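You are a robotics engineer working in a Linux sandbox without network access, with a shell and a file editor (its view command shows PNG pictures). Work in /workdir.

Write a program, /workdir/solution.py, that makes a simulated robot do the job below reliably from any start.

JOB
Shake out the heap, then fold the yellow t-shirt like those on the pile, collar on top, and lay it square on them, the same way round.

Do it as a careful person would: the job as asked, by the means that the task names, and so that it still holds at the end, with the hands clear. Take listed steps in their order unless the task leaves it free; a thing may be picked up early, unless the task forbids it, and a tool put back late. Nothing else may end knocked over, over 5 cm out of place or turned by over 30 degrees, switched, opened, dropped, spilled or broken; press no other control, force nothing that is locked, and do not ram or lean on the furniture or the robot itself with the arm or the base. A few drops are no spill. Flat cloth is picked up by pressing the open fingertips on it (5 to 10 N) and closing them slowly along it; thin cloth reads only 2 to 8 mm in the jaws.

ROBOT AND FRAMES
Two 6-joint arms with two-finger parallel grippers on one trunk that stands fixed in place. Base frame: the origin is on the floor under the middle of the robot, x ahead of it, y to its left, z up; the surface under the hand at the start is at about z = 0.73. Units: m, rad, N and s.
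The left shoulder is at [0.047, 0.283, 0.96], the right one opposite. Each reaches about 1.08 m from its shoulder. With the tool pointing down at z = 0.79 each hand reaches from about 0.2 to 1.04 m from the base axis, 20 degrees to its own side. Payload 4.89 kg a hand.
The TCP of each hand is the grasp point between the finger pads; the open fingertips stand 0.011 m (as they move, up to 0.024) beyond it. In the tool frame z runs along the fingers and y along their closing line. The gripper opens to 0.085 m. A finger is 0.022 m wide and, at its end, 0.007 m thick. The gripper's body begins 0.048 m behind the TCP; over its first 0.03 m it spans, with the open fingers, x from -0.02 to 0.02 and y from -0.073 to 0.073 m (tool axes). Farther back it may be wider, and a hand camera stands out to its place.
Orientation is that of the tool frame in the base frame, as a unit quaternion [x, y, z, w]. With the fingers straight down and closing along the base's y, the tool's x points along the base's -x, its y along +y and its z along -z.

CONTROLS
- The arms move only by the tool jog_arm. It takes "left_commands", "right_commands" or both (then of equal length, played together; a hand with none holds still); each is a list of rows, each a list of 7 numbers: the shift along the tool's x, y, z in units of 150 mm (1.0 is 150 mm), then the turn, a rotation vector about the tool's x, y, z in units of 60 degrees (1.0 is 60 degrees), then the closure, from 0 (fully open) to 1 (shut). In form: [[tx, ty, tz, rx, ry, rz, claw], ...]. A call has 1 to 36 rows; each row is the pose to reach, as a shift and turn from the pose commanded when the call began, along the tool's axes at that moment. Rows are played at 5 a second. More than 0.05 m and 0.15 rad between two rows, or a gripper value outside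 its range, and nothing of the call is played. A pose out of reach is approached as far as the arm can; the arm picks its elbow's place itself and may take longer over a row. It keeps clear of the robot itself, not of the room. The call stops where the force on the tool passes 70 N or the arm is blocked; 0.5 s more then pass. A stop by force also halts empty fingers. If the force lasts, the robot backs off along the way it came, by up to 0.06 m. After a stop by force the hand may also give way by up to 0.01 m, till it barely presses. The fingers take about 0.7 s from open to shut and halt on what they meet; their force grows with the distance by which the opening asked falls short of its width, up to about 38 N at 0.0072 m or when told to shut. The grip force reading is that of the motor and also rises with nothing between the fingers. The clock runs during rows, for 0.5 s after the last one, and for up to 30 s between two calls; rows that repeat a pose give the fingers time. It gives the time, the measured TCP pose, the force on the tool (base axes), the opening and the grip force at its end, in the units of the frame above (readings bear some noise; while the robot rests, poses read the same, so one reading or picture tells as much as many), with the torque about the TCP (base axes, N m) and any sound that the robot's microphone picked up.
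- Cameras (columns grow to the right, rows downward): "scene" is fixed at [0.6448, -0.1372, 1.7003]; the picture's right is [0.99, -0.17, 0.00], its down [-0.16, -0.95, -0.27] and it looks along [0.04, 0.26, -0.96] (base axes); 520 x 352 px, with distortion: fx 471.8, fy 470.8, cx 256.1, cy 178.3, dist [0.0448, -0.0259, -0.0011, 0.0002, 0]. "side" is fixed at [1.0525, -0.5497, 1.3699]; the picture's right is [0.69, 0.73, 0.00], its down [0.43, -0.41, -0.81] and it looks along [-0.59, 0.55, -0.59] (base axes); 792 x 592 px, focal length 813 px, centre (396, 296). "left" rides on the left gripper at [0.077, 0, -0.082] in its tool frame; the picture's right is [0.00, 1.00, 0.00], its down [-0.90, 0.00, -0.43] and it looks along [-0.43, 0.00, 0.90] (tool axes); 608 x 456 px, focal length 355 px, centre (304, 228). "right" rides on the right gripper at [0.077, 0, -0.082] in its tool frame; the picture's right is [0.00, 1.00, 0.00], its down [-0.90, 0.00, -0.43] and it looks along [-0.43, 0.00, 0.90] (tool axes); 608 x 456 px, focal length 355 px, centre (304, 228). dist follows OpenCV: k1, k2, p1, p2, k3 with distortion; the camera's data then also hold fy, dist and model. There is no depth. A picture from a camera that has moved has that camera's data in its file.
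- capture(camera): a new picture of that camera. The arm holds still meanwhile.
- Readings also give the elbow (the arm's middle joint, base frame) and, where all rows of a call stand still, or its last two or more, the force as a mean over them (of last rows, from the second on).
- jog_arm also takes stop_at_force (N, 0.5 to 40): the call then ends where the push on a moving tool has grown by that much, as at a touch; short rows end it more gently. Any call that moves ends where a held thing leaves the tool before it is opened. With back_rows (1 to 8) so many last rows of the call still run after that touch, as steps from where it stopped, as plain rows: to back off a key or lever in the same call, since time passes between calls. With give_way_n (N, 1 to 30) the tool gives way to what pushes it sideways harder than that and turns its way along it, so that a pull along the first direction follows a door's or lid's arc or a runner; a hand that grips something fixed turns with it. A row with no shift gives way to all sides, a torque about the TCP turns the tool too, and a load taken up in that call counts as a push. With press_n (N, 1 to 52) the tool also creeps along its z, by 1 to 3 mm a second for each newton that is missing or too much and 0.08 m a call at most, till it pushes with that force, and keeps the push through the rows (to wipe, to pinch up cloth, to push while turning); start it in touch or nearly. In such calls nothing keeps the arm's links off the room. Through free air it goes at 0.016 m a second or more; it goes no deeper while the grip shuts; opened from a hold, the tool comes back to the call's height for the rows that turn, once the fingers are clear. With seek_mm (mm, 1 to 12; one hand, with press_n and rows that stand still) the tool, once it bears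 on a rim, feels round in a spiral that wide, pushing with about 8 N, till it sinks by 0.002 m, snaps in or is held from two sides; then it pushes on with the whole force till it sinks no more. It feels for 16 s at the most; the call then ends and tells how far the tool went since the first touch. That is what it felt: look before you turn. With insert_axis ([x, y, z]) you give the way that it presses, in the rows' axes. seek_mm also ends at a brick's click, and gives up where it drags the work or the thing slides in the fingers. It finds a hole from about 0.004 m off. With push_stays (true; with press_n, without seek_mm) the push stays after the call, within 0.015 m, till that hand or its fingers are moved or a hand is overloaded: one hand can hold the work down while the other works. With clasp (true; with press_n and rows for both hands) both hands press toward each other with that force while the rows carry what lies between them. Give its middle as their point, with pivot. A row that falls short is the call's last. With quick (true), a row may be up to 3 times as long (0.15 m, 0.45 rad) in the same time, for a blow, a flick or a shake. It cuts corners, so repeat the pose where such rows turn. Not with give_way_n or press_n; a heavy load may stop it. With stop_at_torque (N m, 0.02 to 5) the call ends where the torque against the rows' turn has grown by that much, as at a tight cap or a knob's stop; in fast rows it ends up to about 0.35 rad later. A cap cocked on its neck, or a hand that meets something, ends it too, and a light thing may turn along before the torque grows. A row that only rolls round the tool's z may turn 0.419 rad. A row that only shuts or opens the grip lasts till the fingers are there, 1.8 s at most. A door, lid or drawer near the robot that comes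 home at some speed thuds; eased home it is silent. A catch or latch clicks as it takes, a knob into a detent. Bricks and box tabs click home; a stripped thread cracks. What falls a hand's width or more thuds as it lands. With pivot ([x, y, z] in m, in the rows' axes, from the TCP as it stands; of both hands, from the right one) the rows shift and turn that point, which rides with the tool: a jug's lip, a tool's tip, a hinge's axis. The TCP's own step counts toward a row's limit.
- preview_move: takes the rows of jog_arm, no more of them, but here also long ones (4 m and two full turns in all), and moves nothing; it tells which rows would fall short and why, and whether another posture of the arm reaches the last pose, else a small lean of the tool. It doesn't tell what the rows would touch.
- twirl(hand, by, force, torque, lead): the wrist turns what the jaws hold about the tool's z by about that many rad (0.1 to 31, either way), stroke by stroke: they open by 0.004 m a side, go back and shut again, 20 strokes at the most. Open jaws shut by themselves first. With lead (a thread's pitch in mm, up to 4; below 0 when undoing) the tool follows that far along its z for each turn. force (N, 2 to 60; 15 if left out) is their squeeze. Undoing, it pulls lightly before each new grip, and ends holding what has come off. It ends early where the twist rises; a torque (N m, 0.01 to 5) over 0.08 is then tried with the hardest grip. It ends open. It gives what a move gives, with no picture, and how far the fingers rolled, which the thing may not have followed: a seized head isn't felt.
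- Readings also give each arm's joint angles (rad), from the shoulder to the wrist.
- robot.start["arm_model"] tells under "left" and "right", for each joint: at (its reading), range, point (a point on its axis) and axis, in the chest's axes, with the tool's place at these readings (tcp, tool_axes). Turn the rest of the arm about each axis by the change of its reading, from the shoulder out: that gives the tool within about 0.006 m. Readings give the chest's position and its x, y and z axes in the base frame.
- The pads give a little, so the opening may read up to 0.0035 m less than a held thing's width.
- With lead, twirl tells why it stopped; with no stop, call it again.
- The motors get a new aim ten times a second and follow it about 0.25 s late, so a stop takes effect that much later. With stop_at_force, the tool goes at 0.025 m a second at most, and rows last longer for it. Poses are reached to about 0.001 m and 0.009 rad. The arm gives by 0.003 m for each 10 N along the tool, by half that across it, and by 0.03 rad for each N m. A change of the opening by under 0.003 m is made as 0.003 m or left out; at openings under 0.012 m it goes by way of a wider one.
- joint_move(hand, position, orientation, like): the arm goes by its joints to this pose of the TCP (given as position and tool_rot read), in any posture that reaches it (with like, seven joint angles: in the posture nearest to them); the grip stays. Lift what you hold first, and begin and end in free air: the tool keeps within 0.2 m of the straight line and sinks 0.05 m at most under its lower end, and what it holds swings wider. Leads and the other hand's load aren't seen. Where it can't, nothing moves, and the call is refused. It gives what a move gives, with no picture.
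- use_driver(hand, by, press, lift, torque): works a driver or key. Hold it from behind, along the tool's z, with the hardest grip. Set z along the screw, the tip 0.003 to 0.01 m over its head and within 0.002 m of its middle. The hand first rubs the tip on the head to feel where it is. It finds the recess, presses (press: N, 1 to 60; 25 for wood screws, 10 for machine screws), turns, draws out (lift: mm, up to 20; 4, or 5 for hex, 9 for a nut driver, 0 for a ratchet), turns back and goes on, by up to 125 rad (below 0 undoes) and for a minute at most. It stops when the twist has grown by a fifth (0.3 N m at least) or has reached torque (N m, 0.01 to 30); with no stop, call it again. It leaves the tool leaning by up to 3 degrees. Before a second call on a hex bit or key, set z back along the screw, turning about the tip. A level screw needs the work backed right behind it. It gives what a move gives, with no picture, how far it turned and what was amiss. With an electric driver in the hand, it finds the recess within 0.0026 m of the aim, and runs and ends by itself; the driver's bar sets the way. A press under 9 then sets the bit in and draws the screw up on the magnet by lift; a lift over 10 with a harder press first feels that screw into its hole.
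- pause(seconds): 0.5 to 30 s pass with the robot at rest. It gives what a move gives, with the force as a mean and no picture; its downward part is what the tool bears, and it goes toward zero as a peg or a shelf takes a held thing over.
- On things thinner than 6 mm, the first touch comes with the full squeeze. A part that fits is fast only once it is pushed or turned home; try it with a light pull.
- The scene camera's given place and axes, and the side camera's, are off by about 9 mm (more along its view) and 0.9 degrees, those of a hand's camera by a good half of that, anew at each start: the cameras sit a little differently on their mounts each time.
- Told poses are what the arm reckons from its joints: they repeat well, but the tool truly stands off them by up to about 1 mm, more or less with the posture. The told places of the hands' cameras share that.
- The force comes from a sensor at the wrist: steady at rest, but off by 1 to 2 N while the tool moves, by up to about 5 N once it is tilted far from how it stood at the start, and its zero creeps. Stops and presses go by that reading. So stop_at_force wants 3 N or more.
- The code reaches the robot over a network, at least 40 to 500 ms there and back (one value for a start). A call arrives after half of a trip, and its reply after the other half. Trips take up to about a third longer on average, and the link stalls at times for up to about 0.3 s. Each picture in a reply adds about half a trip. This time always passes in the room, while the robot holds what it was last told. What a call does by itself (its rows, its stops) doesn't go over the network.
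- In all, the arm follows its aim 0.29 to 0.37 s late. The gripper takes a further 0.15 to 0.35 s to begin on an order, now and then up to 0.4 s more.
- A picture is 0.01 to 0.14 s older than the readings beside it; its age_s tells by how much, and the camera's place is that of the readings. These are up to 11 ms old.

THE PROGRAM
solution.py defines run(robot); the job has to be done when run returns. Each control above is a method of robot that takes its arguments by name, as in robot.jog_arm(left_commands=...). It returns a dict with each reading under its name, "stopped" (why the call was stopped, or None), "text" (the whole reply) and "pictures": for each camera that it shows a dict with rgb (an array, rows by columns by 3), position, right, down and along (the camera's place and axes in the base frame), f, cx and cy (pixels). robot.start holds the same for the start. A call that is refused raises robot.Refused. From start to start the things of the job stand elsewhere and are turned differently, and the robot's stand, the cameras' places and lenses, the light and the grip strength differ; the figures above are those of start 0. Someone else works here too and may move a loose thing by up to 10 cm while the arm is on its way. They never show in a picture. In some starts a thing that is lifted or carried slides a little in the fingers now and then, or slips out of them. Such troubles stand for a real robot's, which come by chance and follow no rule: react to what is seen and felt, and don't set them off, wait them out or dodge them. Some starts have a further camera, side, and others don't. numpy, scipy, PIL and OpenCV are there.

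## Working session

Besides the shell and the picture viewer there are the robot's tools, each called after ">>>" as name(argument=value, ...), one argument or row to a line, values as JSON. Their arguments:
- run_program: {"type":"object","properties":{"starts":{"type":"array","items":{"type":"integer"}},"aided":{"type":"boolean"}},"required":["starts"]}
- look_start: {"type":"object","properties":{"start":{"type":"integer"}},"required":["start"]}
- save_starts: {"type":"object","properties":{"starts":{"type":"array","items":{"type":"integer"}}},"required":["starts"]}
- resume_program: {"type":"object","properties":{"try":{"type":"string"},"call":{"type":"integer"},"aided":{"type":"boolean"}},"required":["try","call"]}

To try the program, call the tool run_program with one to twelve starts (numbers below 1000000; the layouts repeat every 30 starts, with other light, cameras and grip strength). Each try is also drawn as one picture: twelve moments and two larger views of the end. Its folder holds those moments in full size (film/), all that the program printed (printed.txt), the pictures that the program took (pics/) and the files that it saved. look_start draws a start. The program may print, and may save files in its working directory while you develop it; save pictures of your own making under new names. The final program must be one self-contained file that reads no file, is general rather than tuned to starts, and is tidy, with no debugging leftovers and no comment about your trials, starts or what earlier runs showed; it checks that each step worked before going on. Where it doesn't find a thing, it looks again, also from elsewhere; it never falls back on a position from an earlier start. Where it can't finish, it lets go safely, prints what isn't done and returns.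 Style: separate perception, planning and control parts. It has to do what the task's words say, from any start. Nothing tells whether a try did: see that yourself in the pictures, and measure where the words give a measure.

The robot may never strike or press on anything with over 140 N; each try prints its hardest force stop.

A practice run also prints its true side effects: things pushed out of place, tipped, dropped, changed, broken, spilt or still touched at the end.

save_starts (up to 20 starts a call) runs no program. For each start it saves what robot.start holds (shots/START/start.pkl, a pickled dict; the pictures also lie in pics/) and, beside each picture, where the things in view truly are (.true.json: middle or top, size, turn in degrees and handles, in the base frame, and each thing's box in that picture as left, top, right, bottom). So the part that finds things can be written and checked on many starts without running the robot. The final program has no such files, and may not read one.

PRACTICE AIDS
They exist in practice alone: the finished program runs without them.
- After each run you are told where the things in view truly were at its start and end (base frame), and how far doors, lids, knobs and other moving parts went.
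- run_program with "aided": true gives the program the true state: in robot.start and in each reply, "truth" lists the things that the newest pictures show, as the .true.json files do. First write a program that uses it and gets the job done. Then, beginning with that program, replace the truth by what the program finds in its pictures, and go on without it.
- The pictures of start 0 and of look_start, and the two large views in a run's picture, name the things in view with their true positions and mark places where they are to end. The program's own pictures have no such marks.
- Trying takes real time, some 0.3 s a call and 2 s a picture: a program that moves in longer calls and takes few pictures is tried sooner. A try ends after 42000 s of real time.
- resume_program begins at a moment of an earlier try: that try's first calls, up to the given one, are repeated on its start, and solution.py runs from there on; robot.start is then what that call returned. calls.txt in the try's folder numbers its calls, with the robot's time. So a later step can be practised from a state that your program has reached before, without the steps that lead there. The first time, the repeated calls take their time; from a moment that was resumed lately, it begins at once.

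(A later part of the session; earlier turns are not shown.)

View /workdir/tmp/j.png

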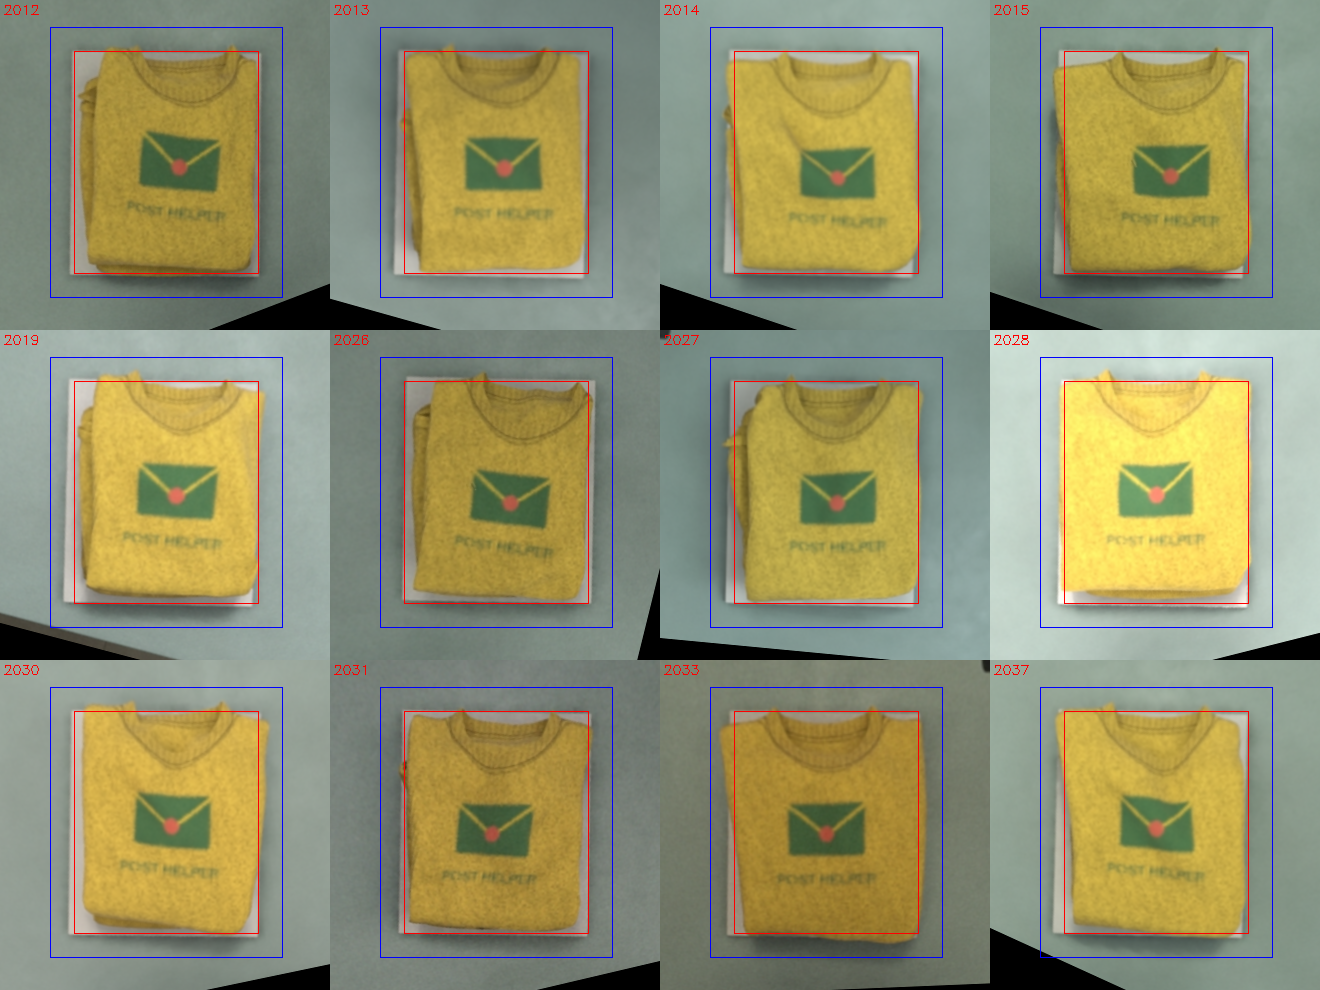

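```bash
cd /workdir; ls runs | tail -5; cmp solution.py runs/023_*/solution.py && echo same; wc -l solution.py; cat tmp/judge.py
```

```text
023_start2028
023_start2030
023_start2031
023_start2033
023_start2037
1285 solution.py
exec(open('/workdir/tools/dl.py').read())
CAM=np.array([[0,1,0],[-0.9023,0,-0.4311],[-0.4311,0,0.9023]])
def load(f):
    p=loadpic(f); A=np.array([p['right'],p['down'],p['along']]); rot=A.T@CAM
    p['tool']=(p['position']-rot@vec(0.077,0,-0.082),rot); p['opening']=0.085; return p
ims=[]; ends=[]
for r in runs(int(sys.argv[1])):
    s=r.split('start')[1]
    F=[f for f in sorted(glob.glob(r+'/pics/*_right.png')) if not os.path.basename(f).startswith('000')]
    V=[View(load(f)) for f in F[:10]]
    k=next(i for i,v in enumerate(V) if v.position[2]<1.29)
    b=[b for b in yellow_blobs([V[k-1]],Chart((0.7,-0.3),0.85,0.004),0.03) if b.fill>0.84 and 0.025<b.area<0.055 and b.centre[1]<-0.25][0]
    views=V[k:k+4]+[V[k-1]]; m,h,mis=calibrate(views,b.centre,0.04); P=pile_top(views,b.centre,h)
    B=Box(P.at(0.003,-0.001),P.axis,(0.229,0.189))
    v=View(load(F[int(sys.argv[2]) if len(sys.argv)>2 else -1]),m); size=330; ch=Chart(P.centre,0.17,0.34/size,P.axis)
    im=up(v.flat(v.rgb,ch,0.058))[:size,:size].copy(); poly(im,ch,B.corners(),(255,0,0)); poly(im,ch,B.corners(0.025),(0,0,255)); ims.append(label(im,s))
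    blob=blob_near([v],P.centre,0.058,0.25,0.001)
    if blob is None or P.distance(blob.centre)>0: print(s,'not on the pile'); continue
    loc=B.local(blob.rim); lo,hi=loc.min(0),loc.max(0); half=vec(B.length,B.width)/2
    K=straight_sides(blob.rim,P.axis); pr=chest_print(v,P.centre,P.axis,0.07)
    print(s,'size %3.0f x %3.0f'%tuple(1000*(hi-lo)),'| past the edges: collar %3.0f left %3.0f crease %3.0f right %3.0f'%(*(1000*(hi-half)),*(1000*(-lo-half))),
          '| turn %2.0f'%math.degrees(wrap(heading(K.axis)-heading(P.axis))),'| past own sides %2.0f'%(1000*K.distance(blob.rim).max()),'fill %.2f'%blob.fill,
          '| dot',pr and (1000*B.local(pr[1])).round(),'|',len(F),'pics',open(r+'/printed.txt').read().strip().replace('\n',' / ')[:90])
save('/workdir/tmp/j.png',tile(ims,4))cmp: invalid --ignore-initial value ‘runs/023_start2013/solution.py’
cmp: Try 'cmp --help' for more information.
```

```bash
cd /workdir; sed -n 1,420p solution.py
```

```text
"""Shakes out a heaped T-shirt, folds it and lays it on the pile of folded ones.

The right hand's camera measures the pile and the shirt. Both hands shake the heap, spread the shirt
face down, fold its sides in and its collar's end over. One hand then tows it by a corner onto the pile.
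The parts below are geometry, perception, planning and control.
"""
import contextlib
import itertools
import math

import cv2
import numpy as np
from scipy import ndimage
from scipy.optimize import least_squares
from scipy.spatial.transform import Rotation

SIDES = ("left", "right")
OUTWARD = {"left": 1.0, "right": -1.0}
TABLE = 0.73
WIDE_OPEN = 0.085


class Trouble(Exception):
    """A step cannot be done."""


class Mishap(Trouble):
    """A move went wrong, and a new look and another try may mend it."""


# ---------------------------------------------------------------- geometry
#
# A hand's pose is a row of eight numbers: the place of the fingertips (x, y, height of their
# lowest point over the table), yaw, pitch about the closing line, roll, the gap between the
# open fingers, and whether they are shut.

X, Y, H, YAW, PITCH, ROLL, GAP, SHUT = range(8)
FINGERS_DOWN = np.diag([-1.0, 1.0, -1.0])


def vec(*values):
    return np.array(values, float)


def length(v):
    return np.linalg.norm(v, axis=-1)


def unit(v):
    return v / np.maximum(length(v), 1e-9)[..., None]


def heading(v):
    return math.atan2(v[1], v[0])


def direction(angle):
    return vec(math.cos(angle), math.sin(angle))


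def left_of(v):
    return vec(-v[1], v[0])


def wrap(angle):
    return (angle + math.pi) % (2 * math.pi) - math.pi


def pose(xy, height, yaw=0.0, pitch=0.0, roll=0.0, gap=WIDE_OPEN, shut=False):
    return vec(xy[0], xy[1], height, yaw, pitch, roll, gap, shut)


def tip_offset(rot, gap):
    """From the TCP to the place that a pose names."""
    ahead = 0.024 - 0.057 * (1 - np.sqrt(1 - ((gap / 2 - 0.006) / 0.057) ** 2))
    offset = rot[..., 2] * np.asarray(ahead)[..., None]
    offset[..., 2] -= TABLE + 0.011 * abs(rot[..., 2, 0]) + (gap / 2 + 0.007) * abs(rot[..., 2, 1])
    return offset


def frames(poses):
    """TCP positions and tool rotations of poses."""
    angles = poses[..., [YAW, ROLL, PITCH]] * vec(1, 1, -1)
    rot = Rotation.from_euler("ZXY", angles.reshape(-1, 3)).as_matrix() @ FINGERS_DOWN
    rot = rot.reshape(poses.shape[:-1] + (3, 3))
    return poses[..., :3] - tip_offset(rot, poses[..., GAP]), rot


def pose_of(tcp, rot, like):
    """The pose of a measured tool frame, with the grip and the full turns of `like`."""
    yaw, roll, pitch = Rotation.from_matrix(rot @ FINGERS_DOWN).as_euler("ZXY")
    place = tcp + tip_offset(rot, like[GAP])
    return vec(*place, like[YAW] + wrap(yaw - like[YAW]), -pitch, roll, like[GAP], like[SHUT])


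def subdivide(ways, step, turn):
    """Fills in poses so that no hand shifts or turns by more than this between two of them."""
    out = {side: [way[0]] for side, way in ways.items()}
    for i in range(1, len(next(iter(ways.values())))):
        legs = {side: way[i] - way[i - 1] for side, way in ways.items()}
        turns = [length(leg[YAW:GAP]) for leg in legs.values()]
        shifts = [length(leg[:YAW]) for leg in legs.values()]
        count = max(1, math.ceil(max(max(shifts) / step, max(turns) / turn) - 1e-6))
        for side, leg in legs.items():
            for k in range(1, count + 1):
                between = ways[side][i - 1] + leg * k / count
                between[SHUT] = ways[side][i][SHUT]
                out[side].append(between)
    return {side: np.array(way) for side, way in out.items()}


# ---------------------------------------------------------------- perception: pictures

class Chart:
    """A square raster on a level plane; rows run along `axis`, columns to the left of it."""

    def __init__(self, centre, half, cell=0.002, axis=(1.0, 0.0)):
        self.centre, self.cell = np.asarray(centre[:2], float), cell
        self.axes = np.array([axis, left_of(axis)], float)
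        self.middle = round(half / cell)
        self.points = self.place(np.moveaxis(np.indices((2 * self.middle + 1,) * 2), 0, -1))

    def place(self, cells):
        return self.centre + (cells - self.middle) * self.cell @ self.axes

    def cell_of(self, xy):
        return (xy - self.centre) @ self.axes.T / self.cell + self.middle


class View:
    """A picture of a hand's camera, with the camera's place corrected by `mount`."""

    def __init__(self, picture, mount=np.zeros(6)):
        self.picture = picture
        self.rgb = cv2.GaussianBlur(picture["rgb"].astype(np.float32), (0, 0), 0.7)
        self.focal, self.middle = picture["f"], vec(picture["cx"], picture["cy"])
        self.remount(mount)
        red, green, blue = np.moveaxis(self.rgb, -1, 0)
        yellowness = (np.minimum(red, green) - blue) / (red + green + blue + 12)
        self.yellow = (yellowness > 0.16) & (green > 0.66 * red)
        paleness = (np.maximum(green, blue) + 4) / (red + 1)
        self.red = paleness < 0.85 * np.median(np.append(paleness[self.yellow], 0.85))

    def remount(self, mount):
        told = np.array([self.picture[name] for name in ("right", "down", "along")], float)
        self.position = self.picture["position"] + mount[:3] @ told
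        self.axes = Rotation.from_rotvec(mount[3:]).as_matrix().T @ told

    def project(self, points):
        seen = (points - self.position) @ self.axes.T
        return self.middle + self.focal * seen[..., :2] / np.maximum(seen[..., 2:], 1e-3)

    def pixels(self, xy, height):
        return self.project(np.concatenate([xy, np.full(xy.shape[:-1] + (1,), TABLE + height)], -1))

    def fingers(self):
        """Where the hand's own fingers may hide the table."""
        (tcp, rot), half = self.picture["tool"], self.picture["opening"] / 2
        further = (WIDE_OPEN / 2 - half) * 0.4
        mask = np.zeros(self.yellow.shape, np.uint8)
        for side in (-1, 1):
            for box in (((-0.011, 0.011), (half, half + 0.008), (-0.03, 0.011 + further)),
                        ((-0.02, 0.02), (half - 0.007, half + 0.033), (-0.07, further - 0.022))):
                corners = tcp + (np.array(list(itertools.product(*box))) * vec(1, side, 1)) @ rot.T
                cv2.fillConvexPoly(mask, cv2.convexHull(self.project(corners).astype(np.int32)), 1)
        return grow(mask, 10) & ~self.yellow

    def ray(self, pixel):
        return unit((pixel - self.middle) / self.focal @ self.axes[:2] + self.axes[2])

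    def flat(self, image, chart, height):
        """The image as it would lie on the chart, at this height over the table."""
        where = np.clip(self.pixels(chart.points, height), -9, 9999).astype(np.float32)
        laid = cv2.remap(image.astype(np.float32), where, None, cv2.INTER_LINEAR)
        return laid > 0.5 if image.dtype == bool else laid


def disc(radius):
    return cv2.getStructuringElement(cv2.MORPH_ELLIPSE, (2 * radius + 1,) * 2)


def grow(mask, radius):
    return cv2.dilate(mask.astype(np.uint8), disc(radius)) > 0


def shrink(mask, radius):
    return cv2.erode(mask.astype(np.uint8), disc(radius)) > 0


def parts(mask, least=1):
    """The connected parts of a mask, the largest first."""
    labels, _ = ndimage.label(mask)
    sizes = np.bincount(labels.ravel())[1:]
    return (labels == i + 1 for i in np.argsort(-sizes) if sizes[i] >= least)


def largest_parts(mask, count=1):
    return sum(itertools.islice(parts(mask), count), np.zeros(mask.shape, int)) > 0


def outline(mask, chart):
    contours, _ = cv2.findContours(mask.astype(np.uint8), cv2.RETR_EXTERNAL, cv2.CHAIN_APPROX_NONE)
    return chart.place(max(contours, key=len)[:, 0, ::-1].astype(float))


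class Blob:
    """A patch of yellow cloth, laid out on a chart."""

    def __init__(self, mask, chart, whole=True):
        self.mask, self.chart, self.whole = mask, chart, whole
        self.points = chart.points[mask]
        self.centre = self.points.mean(0)
        self.area = len(self.points) * chart.cell ** 2
        self.rim = outline(mask, chart)
        _, (first, second), angle = cv2.minAreaRect((self.rim * 1000).astype(np.float32))
        self.axis = direction(math.radians(angle + (90 if second > first else 0)))
        self.length, self.width = max(first, second) / 1000, min(first, second) / 1000
        self.fill = self.area / max(self.length * self.width, 1e-6)


def yellow_blobs(views, chart, height):
    """The patches of cloth on which all views agree, the largest first."""
    cloth, unseen = np.ones((2,) + chart.points.shape[:2], bool)
    for view in views:
        seen = view.flat(~view.fingers(), chart, height)
        cloth &= view.flat(view.yellow, chart, height) | ~seen
        unseen &= ~seen
    cloth = ndimage.binary_fill_holes(grow(shrink(cloth & ~unseen, 1), 1))
    return [Blob(part, chart, not (grow(part, 2) & unseen).any()) for part in parts(cloth, 0.004 / chart.cell ** 2)]


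def blob_near(views, xy, height, half=0.4, cell=0.002):
    """The patch of cloth nearest to xy, or None."""
    blobs = yellow_blobs(views, Chart(xy, half, cell), height)
    return min(blobs, key=lambda blob: length(blob.centre - xy), default=None)


def outline_shift(view, blob, xy):
    """How far the outline round xy now lies from where the blob has it."""
    chart = Chart(xy, 0.09)
    seen = shrink(view.flat(~view.fingers(), chart, 0.005), 3)
    cloth = view.flat(view.yellow, chart, 0.005)
    if not cloth.any():
        return math.inf
    from_edge = ndimage.distance_transform_edt(cloth) + ndimage.distance_transform_edt(~cloth)
    cells = tuple(chart.cell_of(blob.rim[length(blob.rim - xy) < 0.06]).round().astype(int).T)
    shifts = from_edge[cells][seen[cells]] * chart.cell
    return float(np.percentile(shifts, 70)) if len(shifts) > 10 else 0.0


# ---------------------------------------------------------------- perception: the pile and the table

class Box:
    """A rectangle on the table: middle, direction of its length, length, width and height."""

    def __init__(self, centre, axis, size, height=0.0):
        self.centre, self.axis, self.height = centre, axis, height
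        self.length, self.width = size
        self.across = left_of(axis)

    def at(self, along, across=0.0):
        return self.centre + along * self.axis + across * self.across

    def local(self, points):
        return (points - self.centre) @ np.array([self.axis, self.across]).T

    def corners(self, margin=0.0):
        return np.array([self.at(a * (self.length / 2 + margin), b * (self.width / 2 + margin))
                         for a, b in ((1, 1), (1, -1), (-1, -1), (-1, 1))])

    def distance(self, points):
        """How far the points lie outside; below zero inside."""
        return (abs(self.local(points)) - vec(self.length, self.width) / 2).max(-1)

    def placed(self, spot, xy, angle):
        """The box turned to this heading, with its own point `spot` at xy."""
        axis = direction(angle)
        return Box(xy - spot[0] * axis - spot[1] * left_of(axis), axis, (self.length, self.width), self.height)


def tint(rgb):
    """Red against green and blue, whatever the light's strength."""
    return np.ascontiguousarray(rgb[..., 0] / (rgb.sum(-1) + 10), np.float32)


def track_pattern(views, xy, height):
    """Finds the pattern that the first view shows round xy in each view; gives pixels and scores."""
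    small, large = Chart(xy, 0.05, 0.001), Chart(xy, 0.085, 0.001)
    pattern = tint(views[0].flat(views[0].rgb, small, height))
    pixels, scores = [], []
    for view in views:
        match = cv2.matchTemplate(tint(view.flat(view.rgb, large, height)), pattern, cv2.TM_CCOEFF_NORMED)
        peak = match > match.max() - 0.03
        cell = vec(*ndimage.center_of_mass((match - match.max() + 0.03) * peak))
        pixels.append(view.pixels(large.place(cell + small.middle), height))
        scores.append(match.max())
    return np.array(pixels), np.array(scores)


def calibrate(views, xy, height):
    """From views of the pile's top: the camera's error on its mount, the top's height, the misfit."""
    mount, spread = np.zeros(6), vec(0.005, 0.005, 0.005, 0.008, 0.008, 0.008)

    def misfit(guess):
        for view in views:
            view.remount(guess[:6])
        seen = np.array([view.project(guess[6:]) for view in views])
        return np.concatenate([(seen - pixels)[scores > 0.6].ravel() / 0.4, guess[:6] / spread])

    for _ in range(3):
        pixels, scores = track_pattern(views, xy, height)
        fit = least_squares(misfit, vec(*mount, *xy, TABLE + height), x_scale=0.01)
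        worst = 0.4 * abs(misfit(fit.x)[:-6]).max() if (scores > 0.6).sum() >= 4 else math.inf
        mount, xy, height = fit.x[:6], fit.x[6:8], float(np.clip(fit.x[8] - TABLE, 0, 0.2))
    return mount, height, worst


def straight_sides(rim, axis):
    """The rectangle through the middle stretches of an outline's sides, its length along about `axis`."""
    turn = math.radians(cv2.minAreaRect((rim * 1000).astype(np.float32))[2]) - heading(axis)
    box = Box(rim.mean(0), direction(heading(axis) + wrap(4 * turn) / 4), (0, 0))
    for _ in range(3):
        local = box.local(rim)
        low, high = local.min(0), local.max(0)
        local -= (low + high) / 2
        tilts, edges = [], np.zeros((2, 2))
        for normal, (end, sign) in itertools.product((0, 1), enumerate((-1, 1))):
            middle = abs(local[:, 1 - normal]) < 0.36 * (high - low)[1 - normal]
            side = local[middle & (sign * local[:, normal] > 0)]
            side = side[abs(side[:, normal] - np.median(side[:, normal])) < 0.15 * (high - low).min()]
            edges[normal, end] = sign * np.percentile(sign * side[:, normal], 60 if normal else 80)
            tilts.append(np.polyfit(side[:, 1 - normal], side[:, normal], 1)[0] * (1 if normal else -1))
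        turn = math.atan(np.dot(tilts, (0.15, 0.15, 0.35, 0.35)))
        centre = box.at(*((low + high) / 2 + edges.mean(1)))
        box = Box(centre, direction(heading(box.axis) + turn), edges[:, 1] - edges[:, 0])
    return box


def seam_strength(view, centre, axis, height):
    """How much stitching shows on the yellow cloth in a collar-sized field."""
    chart = Chart(centre, 0.05, 0.001, axis)
    shade = np.log(view.flat(view.rgb, chart, height)[..., 1] + 5)
    cloth = shrink(view.flat(view.yellow, chart, height), 6) & (abs(np.arange(101) - 50) < 18)[:, None]
    grooves = cv2.GaussianBlur(shade, (0, 0), 5) - cv2.GaussianBlur(shade, (0, 0), 1.2)
    return float(np.percentile(grooves[cloth], 95)) if cloth.sum() > 300 else 0.0


def collar_first(box, view):
    """The box turned so that its axis points to the end where the collar shows."""
    ends = [seam_strength(view, box.at(sign * (box.length / 2 - 0.02)), box.axis, box.height) for sign in (1, -1)]
    return box.placed((0, 0), box.centre, heading(box.axis) + math.pi * (ends[1] > ends[0]))


def pile_top(views, xy, height):
    """The top of the pile, with its axis toward the collar; None if it is not in full view."""
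    blob = blob_near(views, xy, height - 0.008, 0.25, 0.001)
    if blob is None or not blob.whole or blob.fill < 0.84:
        return None
    box = straight_sides(blob.rim, blob.axis)
    box.height = height
    return collar_first(box, views[0])


def table_top(views, beside):
    """The outline of the surface that has the colour found round the box `beside`."""
    chart = Chart((0.7, -0.3), 0.9, 0.005)
    gap = beside.distance(chart.points)
    top = np.zeros(gap.shape, bool)
    for view in views:
        rgb, seen = view.flat(view.rgb, chart, 0), view.flat(~view.fingers(), chart, 0)
        hue = rgb / (rgb.sum(-1, keepdims=True) + 1)
        known = seen & (shrink(top, 4) | ((gap > 0.06) & (gap < 0.1))) & ~view.flat(view.yellow, chart, 0)
        if known.sum() > 50:
            top |= seen & (length(hue - np.median(hue[known], 0)) < 0.017)
    top = grow(largest_parts(shrink(top, 3)), 3)
    return cv2.convexHull(outline(top, chart).astype(np.float32))[:, 0]


# ---------------------------------------------------------------- perception: the shirt

def farthest_ends(blob):
    """The two corners of a heap that lie farthest apart, each with the way into the cloth from it."""
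    hull = cv2.convexHull(blob.rim.astype(np.float32))[:, 0].astype(float)
    apart = length(hull[:, None] - hull)
    tips = hull[list(np.unravel_index(apart.argmax(), apart.shape))]
    return [(tip, unit(blob.points[length(blob.points - tip) < 0.04].mean(0) - tip)) for tip in tips]


def find_hem(blob, outward):
    """The ends of the straight edge that faces about this way, its left one first; or None."""
    best = None
    for angle in np.radians(np.arange(-40, 41, 1.0)):
        normal = direction(heading(outward) + angle)
        depth = blob.rim @ normal
        edge = blob.rim[depth > depth.max() - 0.012]
        if best is None or len(edge) > len(best[0]):
            best = (edge, normal)
    edge, normal = best
    slope = np.polyfit(edge @ left_of(normal), edge @ normal, 1)[0]
    hem = Box(edge.mean(0), direction(heading(normal) - math.atan(slope)), (0, 0))
    rim = hem.local(blob.rim)
    near = rim[rim[:, 0] > -0.035]
    ends = []
    for sign in (1, -1):
        across = np.percentile(sign * near[:, 1], 97) * sign
        ends.append(hem.at(np.percentile(near[abs(near[:, 1] - across) < 0.035, 0], 90), across))
    return np.array(ends) if 0.26 < length(ends[0] - ends[1]) < 0.38 else None


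def extent(box, blob, along, sign, band=0.012):
    """How far the cloth reaches to one side of the box's axis, at this place along it."""
    points = box.local(blob.rim)
    across = sign * points[abs(points[:, 0] - along) < band, 1]
    return float(np.median(across[across > across.max() - 0.03])) if len(across) else 0.0


def spread_shirt(blob, hem):
    """The body of a shirt that lies open, as a box whose axis runs from the hem to the collar."""
    foot, width = hem.mean(0), length(hem[0] - hem[1])
    box = Box(foot, left_of(unit(hem[0] - hem[1])), (0, 0))
```

```bash
cd /workdir; cmp solution.py runs/023_start2012/solution.py && echo same; sed -n 420,860p solution.py
```

```text
same
    box = Box(foot, left_of(unit(hem[0] - hem[1])), (0, 0))
    top = np.percentile(box.local(blob.rim)[:, 0], 96)
    stations = np.array([0.04, 0.1, 0.16, top - 0.04, top - 0.025])
    middles = [(extent(box, blob, u, 1, 0.004) - extent(box, blob, u, -1, 0.004)) / 2 for u in stations]
    slope, offset = np.polyfit(stations, middles, 1)
    return Box(box.at(top / 2, offset + slope * top / 2), direction(heading(box.axis) + math.atan(slope)), (top, width))


def lies_open(shirt, blob):
    """Whether the shirt shows its full length and both sleeves."""
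    across = shirt.local(blob.rim)[:, 1]
    sleeves = min(across.max(), -across.min()) - shirt.width / 2
    return shirt.length > 1.17 * shirt.width and sleeves > 0.015 and blob.area > 0.96 * shirt.length * shirt.width


def follow(box, before, after, sign):
    """The box moved as that side of the outline, which is to have kept its shape, has moved."""
    old, new = box.local(before.rim), box.local(after.rim)
    local = old[sign * old[:, 1] > 0.03][::4]
    ends = [(rim[:, 0].min() + rim[:, 0].max()) / 2 for rim in (old, new)]
    sides = [sign * (sign * rim[abs(rim[:, 0] - end + 0.1) < 0.02, 1]).max(initial=-1)
             for rim, end in zip((old, new), ends)]
    box = box.placed((0, 0), box.at(ends[1] - ends[0], sides[1] - sides[0]), heading(box.axis))
    for _ in range(20):
        gaps = length((box.centre + local @ np.array([box.axis, box.across]))[:, None] - after.rim)
        good = gaps.min(1) <= np.percentile(gaps.min(1), 85)
        a, b = local[good], after.rim[gaps.argmin(1)[good]]
        (c, s), (t, d) = (a - a.mean(0)).T @ (b - b.mean(0))
        box = box.placed(a.mean(0), b.mean(0), math.atan2(s - t, c + d))
    return box


def shoulder(strip, blob, sign, inset):
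    """The point of the strip's end, in its frame, that lies this far in from the shoulder's corner."""
    rim = strip.local(blob.rim) * vec(1, sign)
    corner = rim[(rim @ direction(1.0)).argmax()]
    across = rim[abs(rim[:, 0] - corner[0] + 0.022) < 0.004, 1].max() - inset
    return vec(rim[abs(rim[:, 1] - across) < 0.004, 0].max(), sign * across)


def chest_print(view, xy, axis, height):
    """The print nearest to xy as a box with about this axis, and the place of its red dot; or None."""
    chart = Chart(xy, 0.24, 0.001)
    cloth, red = (view.flat(mask, chart, height) for mask in (view.yellow, view.red))
    ink = shrink(grow(ndimage.binary_fill_holes(cloth) & ~cloth, 4), 4)
    prints = [(straight_sides(outline(part, chart), axis), chart.points[part & red].mean(0))
              for part in parts(ink, 1500) if (part & red).sum() > 15]
    return min(prints, key=lambda found: length(found[1] - xy), default=None)


def dot_bearing(view, grip, distance, expected):
    """The heading from a held point to the print's red dot, this far from it on the cloth; or None."""
    bearings = []
    for dot in parts(view.red, 40):
        ray, offset = view.ray(vec(*ndimage.center_of_mass(dot))[::-1]), grip - view.position
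        depth = ray @ offset + math.sqrt(max(0.0, (ray @ offset) ** 2 - offset @ offset + distance ** 2))
        if 0.007 < max(dot.any(0).sum(), dot.any(1).sum()) * depth / view.focal < 0.024:
            bearings.append(wrap(heading(depth * ray - offset) - expected))
    nearest = min(bearings, key=abs, default=math.pi)
    return expected + nearest if abs(nearest) < 0.55 else None


def is_neat(packet, blob, pile):
    """Whether a folded shirt is about square and of the pile's size."""
    return blob.fill > 0.8 and max(abs(packet.length - pile.length), abs(packet.width - pile.width)) < 0.04


def off_square(packet, pile):
    """How far the packet's worst corner lies from where it would be if it lay square on the pile."""
    square = packet.placed((0, 0), pile.centre, heading(pile.axis))
    return abs(pile.local(packet.corners()) - pile.local(square.corners())).max()


# ---------------------------------------------------------------- planning: the arms' postures

SHOULDERS = {"left": vec(0.06, 0.42, 0.96), "right": vec(0.06, -0.42, 0.96)}  # where each arm swings and lifts
UPPER_ARM, FOREARM = 0.425, 0.392
LINK_RADII = vec(0.06, 0.06, 0.045, 0.042, 0.042, 0.043, 0.02, 0.016, 0.022)
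ARM_GAP = 0.04
PITCHES = np.arange(-1.2, 1.21, 0.15)


def skeleton(side, poses):
    """The links as line pieces (start, end), and how far the poses stay inside the arm's limits."""
    tcp, rot = frames(poses)
    x, y, z = rot[..., 0], rot[..., 1], rot[..., 2]
    up = vec(0, 0, 1)
    shoulder = SHOULDERS[side]
    hand_joint = tcp - 0.242 * z
    offset = hand_joint - shoulder
    radius = np.maximum(length(offset[..., :2]), 0.135)
    swing = np.arctan2(offset[..., 1], offset[..., 0]) + OUTWARD[side] * np.arcsin(0.134 / radius)
    ahead = np.stack([np.cos(swing), np.sin(swing), 0 * swing], -1)
    left = np.cross(up, ahead)
    inner = -OUTWARD[side] * left
    axis = np.cross(z, left)
    clear_of_singularity = length(axis)
    axis = unit(axis)
    wrist_outer = hand_joint - 0.1 * axis
    wrist = wrist_outer - 0.127 * inner
    out, rise = ((wrist - shoulder) * ahead).sum(-1), wrist[..., 2] - shoulder[2]
    span = np.maximum(np.hypot(out, rise), 1e-6)
    bend = np.clip((UPPER_ARM ** 2 + span ** 2 - FOREARM ** 2) / (2 * UPPER_ARM * span), -1, 1)
    lift = (np.arctan2(rise, out) + np.arccos(bend))[..., None]
    elbow = shoulder + UPPER_ARM * (np.cos(lift) * ahead + np.sin(lift) * up)
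    links = [(shoulder + 0.138 * inner, elbow + 0.138 * inner), (elbow + 0.16 * inner, elbow),
             (elbow, wrist), (wrist - 0.02 * inner, wrist_outer),
             (wrist_outer - 0.02 * axis, hand_joint), (hand_joint - 0.025 * z, tcp - 0.085 * z),
             (tcp - 0.075 * z - 0.055 * y, tcp - 0.075 * z + 0.055 * y),
             (tcp - 0.05 * z, tcp + 0.012 * z),
             (tcp - 0.1 * z + 0.04 * x, tcp - 0.095 * z + 0.08 * x)]
    starts, ends = (np.stack([link[i] for link in links], -2) for i in (0, 1))
    last_joint = np.arctan2((np.cross(-axis, x) * z).sum(-1), (-axis * x).sum(-1))
    last_joint += 2 * math.pi * np.round((swing - poses[..., YAW] - last_joint) / (2 * math.pi))
    over_table = np.minimum(starts[..., 2], ends[..., 2]) - LINK_RADII - TABLE
    before_chest = np.maximum(ends[..., 0] - 0.19, abs(ends[..., 1]) - 0.55) - LINK_RADII
    limits = [0.805 - span, span - 0.22, radius - 0.2, 0.2 * (2.95 - abs(last_joint)), before_chest[..., 2:].min(-1),
              0.2 * (clear_of_singularity - 0.35), np.delete(over_table, -2, -1).min(-1) - 0.004]
    return starts, ends, np.min(limits, 0)


def arm_gap(left, right):
    """The least distance between the two arms' links, less the gap that they are to keep."""
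    a, b = left[0][..., :, None, :], right[0][..., None, :, :]
    da, db, r = left[1][..., :, None, :] - a, right[1][..., None, :, :] - b, a - b
    aa, bb, ab = (da * da).sum(-1), (db * db).sum(-1), (da * db).sum(-1)
    ar, br = (da * r).sum(-1), (db * r).sum(-1)
    s = np.clip((ab * br - ar * bb) / np.maximum(aa * bb - ab * ab, 1e-12), 0, 1)
    t = np.clip((ab * s + br) / bb, 0, 1)
    s = np.clip((ab * t - ar) / aa, 0, 1)
    gaps = length(r + s[..., None] * da - t[..., None] * db) - LINK_RADII[:, None] - LINK_RADII
    return gaps.min((-1, -2)) - ARM_GAP


def leeway(ways):
    """By how much (m) both arms keep inside their limits and clear of each other along these ways."""
    fine = subdivide(ways, 0.05, 0.2)
    left, right = (skeleton(side, fine[side][1:]) for side in SIDES)
    return min(left[2].min(), right[2].min(), arm_gap(left, right).min())


def parked(side, y=0.0):
    """A waiting pose out of the way of work that goes on round this y."""
    out = OUTWARD[side]
    return pose((0.5, out * max(0.3, out * y + 0.5)), 0.28, -out * 0.6, 0.1, gap=0.05)


def drawn_in(side, way):
    """The way, drawn toward the shoulder between its ends where it would overstretch the arm."""
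    inward = np.zeros(way.shape)
    inward[1:-1, :H] = unit(SHOULDERS[side][:2] - way[1:-1, :H])
    options = way + np.arange(0, 0.11, 0.01)[:, None, None] * inward
    return options[np.minimum(skeleton(side, options)[2], 0.005).argmax(0), np.arange(len(way))]


def plan_travel(now, goals):
    """Ways for both empty hands to their goals: together or, where they would meet, in turn."""
    goals = {**now, **goals}
    rest = {side: parked(side, (now[side][Y] + goals[side][Y]) / 2) for side in SIDES}
    middles = [[]] + [[{**now, side: goals[side]}] for side in SIDES]
    for side, other in (SIDES, SIDES[::-1]):
        middles.append([{side: rest[side], other: goals[other]}])
        middles.append([{**now, side: rest[side]}, {side: rest[side], other: goals[other]}])
    middles.append([rest])
    options = []
    for middle in middles:
        ways = {side: np.array([stop[side] for stop in [now, *middle, goals]]) for side in SIDES}
        ways = {side: drawn_in(side, way) for side, way in subdivide(ways, 0.085, 0.25).items()}
        options.append((leeway(ways), ways))
        at_ends = min(leeway({s: w[[i, i]] for s, w in ways.items()}) for i in (0, -1))
        if options[-1][0] >= min(0.0, at_ends - 0.003):
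            break
    margin, ways = max(options, key=lambda option: option[0])
    if margin < -0.025:
        raise Trouble("the arms have no clear way")
    return {side: way[1:] for side, way in ways.items()}


def posture_options(side, way, either_way):
    """The way at every pitch, with the hand facing as given or either way round; and each pose's price."""
    for half_turns in range(-2, 3, 1 if either_way else 2):
        sign = -1.0 if half_turns % 2 else 1.0
        poses = np.repeat(way[:, None], len(PITCHES), 1)
        poses[..., YAW] += half_turns * math.pi
        poses[..., ROLL] *= sign
        poses[..., PITCH] = PITCHES
        links = skeleton(side, poses)
        if abs(poses[..., YAW]).max() < 4.5 and links[2].max(1).min() > -0.04:
            yield poses, links, (PITCHES - sign * way[:, PITCH, None]) ** 2 + shortfall_price(links[2])


def shortfall_price(margin):
    return 12 * np.maximum(0.02 - margin, 0) + 300 * np.maximum(-margin, 0)


def cheapest_chain(prices, steps, weights):
    """The cheapest sequence of states, given each one's price and the weighted price of changing."""
    total, links = prices[0], []
    for price, weight in zip(prices[1:], weights):
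        arriving = total[:, None] + weight * steps
        links.append(arriving.argmin(0))
        total = arriving.min(0) + price
    chain = [int(total.argmin())]
    for link in reversed(links):
        chain.append(int(link[chain[-1]]))
    return total.min(), np.array(chain[::-1])


def plan_postures(ways, now, either_way):
    """Chooses how each hand faces and pitches along its way; gives the price and the ways."""
    ways = subdivide(ways, 0.08, 0.3)
    count = np.arange(len(next(iter(ways.values()))))
    weights = 0.3 / (0.001 + np.max([length(np.diff(way[:, :YAW], axis=0)) for way in ways.values()], 0))
    change = (PITCHES[:, None] - PITCHES) ** 2
    best = (math.inf, None)
    for options in itertools.product(*(list(posture_options(s, w, either_way)) for s, w in ways.items())):
        if len(options) == 1:
            price, chain = cheapest_chain(options[0][2], change, weights)
            chains = [chain]
        else:
            (_, first, first_price), (_, second, second_price) = options
            gaps = arm_gap([part[:, :, None] for part in first], [part[:, None] for part in second])
            prices = first_price[:, :, None] + second_price[:, None] + shortfall_price(gaps)
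            steps = change[:, None, :, None] + change[None, :, None, :]
            price, chain = cheapest_chain(prices.reshape(len(count), -1), steps.reshape(prices[0].size, -1), weights)
            chains = divmod(chain, len(PITCHES))
        chosen = {side: option[0][count, chain] for side, option, chain in zip(ways, options, chains)}
        price += sum(0.1 * abs(way[0, YAW] - now[side][YAW]) for side, way in chosen.items())
        if price < best[0]:
            best = (price, chosen)
    return best


def plan_hands(ways, now, sides=SIDES, either_way=True):
    """Shares one or two ways out among the hands; gives a way for each hand used."""
    ways = [np.array(way) for way in ways]
    for way in ways:
        way[:, YAW] = np.unwrap(way[:, YAW])
    orders = itertools.permutations(sides, len(ways))
    _, plan = min((plan_postures(dict(zip(order, ways)), now, either_way) for order in orders), key=lambda p: p[0])
    if plan is None or (len(plan) == 2 and leeway(plan) < -0.03):
        raise Trouble("the cloth is out of the arms' reach")
    return plan


def camera_pose(xy, distance, yaw, pitch, up=0.26, aside=0.0):
    """The pose in which a hand's camera has xy this far off, and so far up and right in its picture."""
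    aimed = pose((0, 0), 0, yaw, pitch)
    tcp, rot = frames(aimed)
    sight = rot @ unit(vec(-0.43, 0, 0.9) + up * vec(0.9, 0, 0.43) + vec(0, aside, 0))
    aimed[:YAW] = vec(*xy, TABLE) - distance * sight - tcp - rot @ vec(0.077, 0, -0.082)
    return aimed


def plan_look(xy, distance, yaws=(0.0,), pitch=-0.15, up=0.18, aside=0.0):
    """The right hand's pose to look at xy, leaning no more than its reach demands."""
    options = np.array([camera_pose(xy, distance, yaw, pitch + lean, up, aside)
                        for lean in sorted(np.arange(-0.8, 0.9, 0.05), key=abs) for yaw in yaws])
    return options[np.minimum(skeleton("right", options)[2], 0.01).argmax()]


# ---------------------------------------------------------------- planning: the cloth's ways

HOVER = 0.075                       # height of the fingertips before they go down to pinch
SHIRT_LENGTH = 0.4                  # rough length of the open shirt, for how high to hang it
TONGUES = vec(0.175, 0.145, 0.205)  # likely distances from the towing hand to where the shirt turns
TOW_LEAN = 0.25                     # the towing hand's roll toward its way
TOW_PEAK = 0.08                     # its greatest height over the pile
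TOW_SLOPE = 0.85                    # how steeply it comes down at the end
TOW_DRIFT = 0.075                   # how far the shirt turns as it settles
TOW_LAG = 0.08                      # how far it lags in its turn when its print hangs out of sight
HELD_IN = 0.017                     # how far inside the corner it is held


class Layout:
    """Where on the table the shirt is laid, so that it lies clear and both arms reach it.

    The shaken shirt is laid from `line` away from the robot. Then it is spread with the middle of
    its hem at `foot`, facing `angle`. The first fold draws it by `pull` toward the robot."""

    def __init__(self, table, pile):
        near, left = table[:, 0].min(), table[:, 1].max()
        clear = pile.corners(0.025)[:, 1].max()
        self.line = vec(max(near + 0.08, 0.42), min(left - 0.27, max(0.0, clear + 0.26)))
        angle, pull, x, y = (grid.ravel() for grid in np.meshgrid(
            np.radians([90, 85, 80, 75, 70]), [0.0, 0.08, 0.12], near + np.arange(0.23, 0.5, 0.01),
            left - np.arange(0.03, 0.3, 0.01)))

        def places(*points):
            down, out, pulled = np.array(points).T[..., None]
            out = out - pulled * pull
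            return np.stack([x - down * np.cos(angle) + out * np.sin(angle),
                             y - down * np.sin(angle) - out * np.cos(angle)], -1)

        lying = places((0, -0.16, 0), (0.3, -0.22, 0), (0.38, -0.1, 0), (0.3, 0.22, 0), (0.41, 0.07, 0),
                       (-0.02, -0.09, 1), (0.38, -0.09, 1))
        grips = {"left": places((0, 0.15, 1), (0.37, -0.08, 1), (0.33, -0.15, 0), (0, -0.15, 0)),
                 "right": places((0, 0.12, 0), (-0.03, 0.08, 1), (0.3, 0.21, 1), (0.3, -0.21, 1))}
        spans = np.concatenate([length(grips[side] - SHOULDERS[side][:2]) for side in SIDES])
        room = np.minimum(np.minimum(lying[..., 0] - near, left - lying[..., 1]), lying[..., 1] - clear).min(0)
        stretch = np.maximum(spans - 0.84, 0) + np.maximum(0.36 - spans, 0)
        price = (10 * np.maximum(0.025 - room, 0) + np.maximum(0.05 - room, 0) + 20 * (stretch ** 2).sum(0)
                 + 0.1 * spans.max(0) + 0.9 * pull + 0.1 * angle)
        best = price.argmin()
        self.foot, self.angle, self.pull = vec(x[best], y[best]), angle[best], pull[best]

    def pull_needed(self, shirt):
        pull = self.pull + (shirt.at(-shirt.length / 2) - self.foot) @ shirt.across
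        return pull if self.pull and pull > 0.03 else 0.0


def raised(row, rise):
    return row + rise * np.eye(8)[H]


def pinch(xy, closing, gap, height=0.0, pitch=0.0, hover=HOVER):
    """Down onto the cloth with open fingers, which then shut along the direction `closing`."""
    down = pose(xy, height, heading(closing) - math.pi / 2, pitch, 0.0, gap)
    return [raised(down, rise) for rise in (hover, 0.022, 0.006, 0.0, 0.0)] + [down + np.eye(8)[SHUT]]


def release(last, back=0.03):
    """Opens the fingers and draws them off the cloth along their own line, parting them so that none clings."""
    opened = last * (1 - np.eye(8)[SHUT])
    drawn = opened.copy()
    drawn[:YAW] -= back * frames(last)[1][:, 2]
    drawn[GAP] *= 1.3
    return [opened, drawn, raised(drawn, 0.06) + 0.015 * np.eye(8)[GAP]]


def stroke_out(last, outward):
    """Opens the fingers and strokes the edge that they held flat."""
    return [last * (1 - np.eye(8)[SHUT])] + [
        pose(last[:H] + far * outward, height, last[YAW], last[PITCH], 0.3 * last[ROLL], gap)
        for far, height, gap in ((0.012, 0.008, 0.026), (0.055, 0.008, 0.042), (0.055, 0.088, 0.06))]


def taut(middle, angle, half, height, pitch, rolls=(0.0, 0.0)):
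    """Two hands that face each other with the cloth between them, their fingers closing along `angle`."""
    across = left_of(direction(angle))
    return [pose(middle + sign * half * across, height, angle - sign * math.pi / 2, pitch, sign * roll, 0.03, True)
            for sign, roll in zip((1, -1), rolls)]


def carried(grips, stages):
    """The two hands' ways from their pinches through these stages to the release."""
    return [[*grip, *poses, *release(poses[-1])] for grip, poses in zip(grips, zip(*stages))]


def shake_ways(ends, line):
    """Takes the heap by two ends, lifts and stretches it, and lays it with the held line at `line`."""
    grips = [pinch(tip + 0.022 * inward, left_of(inward), 0.042, -0.0005, 0.25, hover=0.17) for tip, inward in ends]
    middle, half = (ends[0][0] + ends[1][0]) / 2, 0.47 * SHIRT_LENGTH
    angle = heading(ends[0][0] - ends[1][0]) - math.pi / 2
    return carried(grips, [
        taut(middle, angle, 0.11, 0.05, 0.3), taut(middle, angle / 2, 0.15, 0.18, 0.45),
        taut(line + vec(0.3, 0), 0, half, 0.37, 0.7), taut(line + vec(0.33, 0), 0, half, 0.29, 0.7),
        taut(line + vec(0.03, 0), 0, half, 0.03, 0.6), taut(line, 0, half, 0.012, 0.6)])


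def spread_ways(hem, layout):
    """Hangs the shirt up by its hem's corners and lays it down flat, the hem last."""
    across = unit(hem[0] - hem[1])
    inward, half = left_of(across), length(hem[0] - hem[1]) / 2 - 0.011
    grips = [pinch(corner + 0.028 * inward - sign * 0.011 * across, -sign * inward, 0.04, -0.0005, 0.3)
             for corner, sign in zip(hem, (1, -1))]
    start, middle, ahead = heading(-inward), hem.mean(0), direction(layout.angle)
    angle, rolls, drop = start + wrap(layout.angle - start), vec(-0.8, 0.3), SHIRT_LENGTH - 0.02
    line = layout.foot - 0.025 * ahead
    landing = line - (drop + 0.02) * ahead
    return carried(grips, [
        taut(middle + 0.04 * inward, start, half, 0.04, 0.3), taut(middle + 0.12 * inward, start, half, 0.2, 0.4),
        taut((middle + 0.25 * inward + landing) / 2, start + 0.35 * (angle - start), half, drop + 0.04, 0.4, rolls / 3),
        taut(landing + 0.01 * ahead, angle, half, drop + 0.05, 0.4, rolls),
        taut(landing, angle, half, drop, 0.4, rolls),
        taut(line - 0.04 * ahead, angle, half, 0.04, 0.4), taut(line, angle, half, 0.006, 0.3)])


def fold_way(grip, toward, depth, gap, press, land, arch, pitch, points, pull=0.0, hover=HOVER):
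    """Pinches the cloth at `grip`, draws it back by `pull`, and lays it over a crease `depth` further in."""
    way = pinch(grip, toward, gap, press, pitch, hover)
    yaw, start, flap = way[0][YAW], grip - pull * toward, depth - gap / 2
    if pull:
        way += [pose(xy, 0.012, yaw, pitch, 0, gap, True) for xy in (grip - 0.01 * toward, start)]
    for part in np.arange(1, points + 1) / points:
        angle = math.pi * part
        way.append(pose(start + toward * flap * (1 - math.cos(angle)), arch * flap * math.sin(angle) + land * part,
                        yaw, pitch, -0.7 * part ** 1.5, 0.022, True))
    return way


def side_fold_ways(shirt, blob, sign, width, pull):
    """Lays the hem's corner and the sleeve of one side onto the back, as far as they still stick out.

    A pull first draws the sleeve's slack out, and the second side makes up for a first that lies too wide."""
    rim, crease = shirt.local(blob.rim) * vec(1, sign), width / 2 - 0.005
    hem = np.append(rim[abs(rim[:, 1] - shirt.width / 2 + 0.025) < 0.015, 0], 0.0)
    corner = float(np.clip(np.percentile(hem, 3) + shirt.length / 2, -0.006, 0.02)) + 0.016 - shirt.length / 2
    upper = rim[rim[:, 0] > 0]
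    reach = upper @ vec(0.15, 0.99)
    sleeve = upper[reach > reach.max() - 0.004, 0].mean() - 0.003
    ways = []
    for along, further, press, land, facing in ((corner, 0.004, -0.001, 0.008, 1),
                                                (sleeve, 0.002 + 0.08 * pull, 0.0, 0.012, -1)):
        out = extent(shirt, blob, along, sign, 0.008) - 0.01
        if sign > 0:
            further += np.clip(extent(shirt, blob, along, -1, 0.008) - width / 2 - 0.01, 0, 0.02)
        if out > crease + 0.03:
            way = fold_way(shirt.at(along, sign * out), -sign * shirt.across, out - crease + further, 0.03, press,
                           land, 0.65, 0.2 * facing * sign, 6, pull)
            ways.append(way + release(way[-1]))
    return ways


def cross_fold_ways(strip, blob, size):
    """Lays the collar's end of the strip over the hem's, so that the collar's part gets this length."""
    crease = np.percentile(strip.local(blob.rim)[:, 0], 98) - size - 0.03
    ways = []
    for sign in (1, -1):
        along, across = shoulder(strip, blob, sign, 0.018) - vec(0.025, 0)
        way = fold_way(strip.at(along, across), -strip.axis, along - crease, 0.035, 0.0, 0.012, 0.6, -0.3 * sign, 8,
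                       hover=0.045)
        ways.append(way + stroke_out(way[-1], 0.3 * sign * strip.across - strip.axis))
    return ways


def distance_to_go(way):
    return np.append(np.cumsum(length(np.diff(way[:, :H], axis=0))[::-1])[::-1], 0.0)


class Tow:
    """Drawing the folded shirt by a corner of its crease, like a trailer, till it lies on the pile.

    The shirt turns as if on an axle some way behind the grip; as that tongue's length is known only
    roughly, the track is chosen to serve for several."""

    def __init__(self, packet, pile, sign):
        self.packet, self.pile = packet, pile
        self.spot = vec(HELD_IN - packet.length / 2, sign * (packet.width / 2 - HELD_IN))
        self.grip = packet.at(*self.spot)
        self.trail = heading(packet.centre - self.grip)
```

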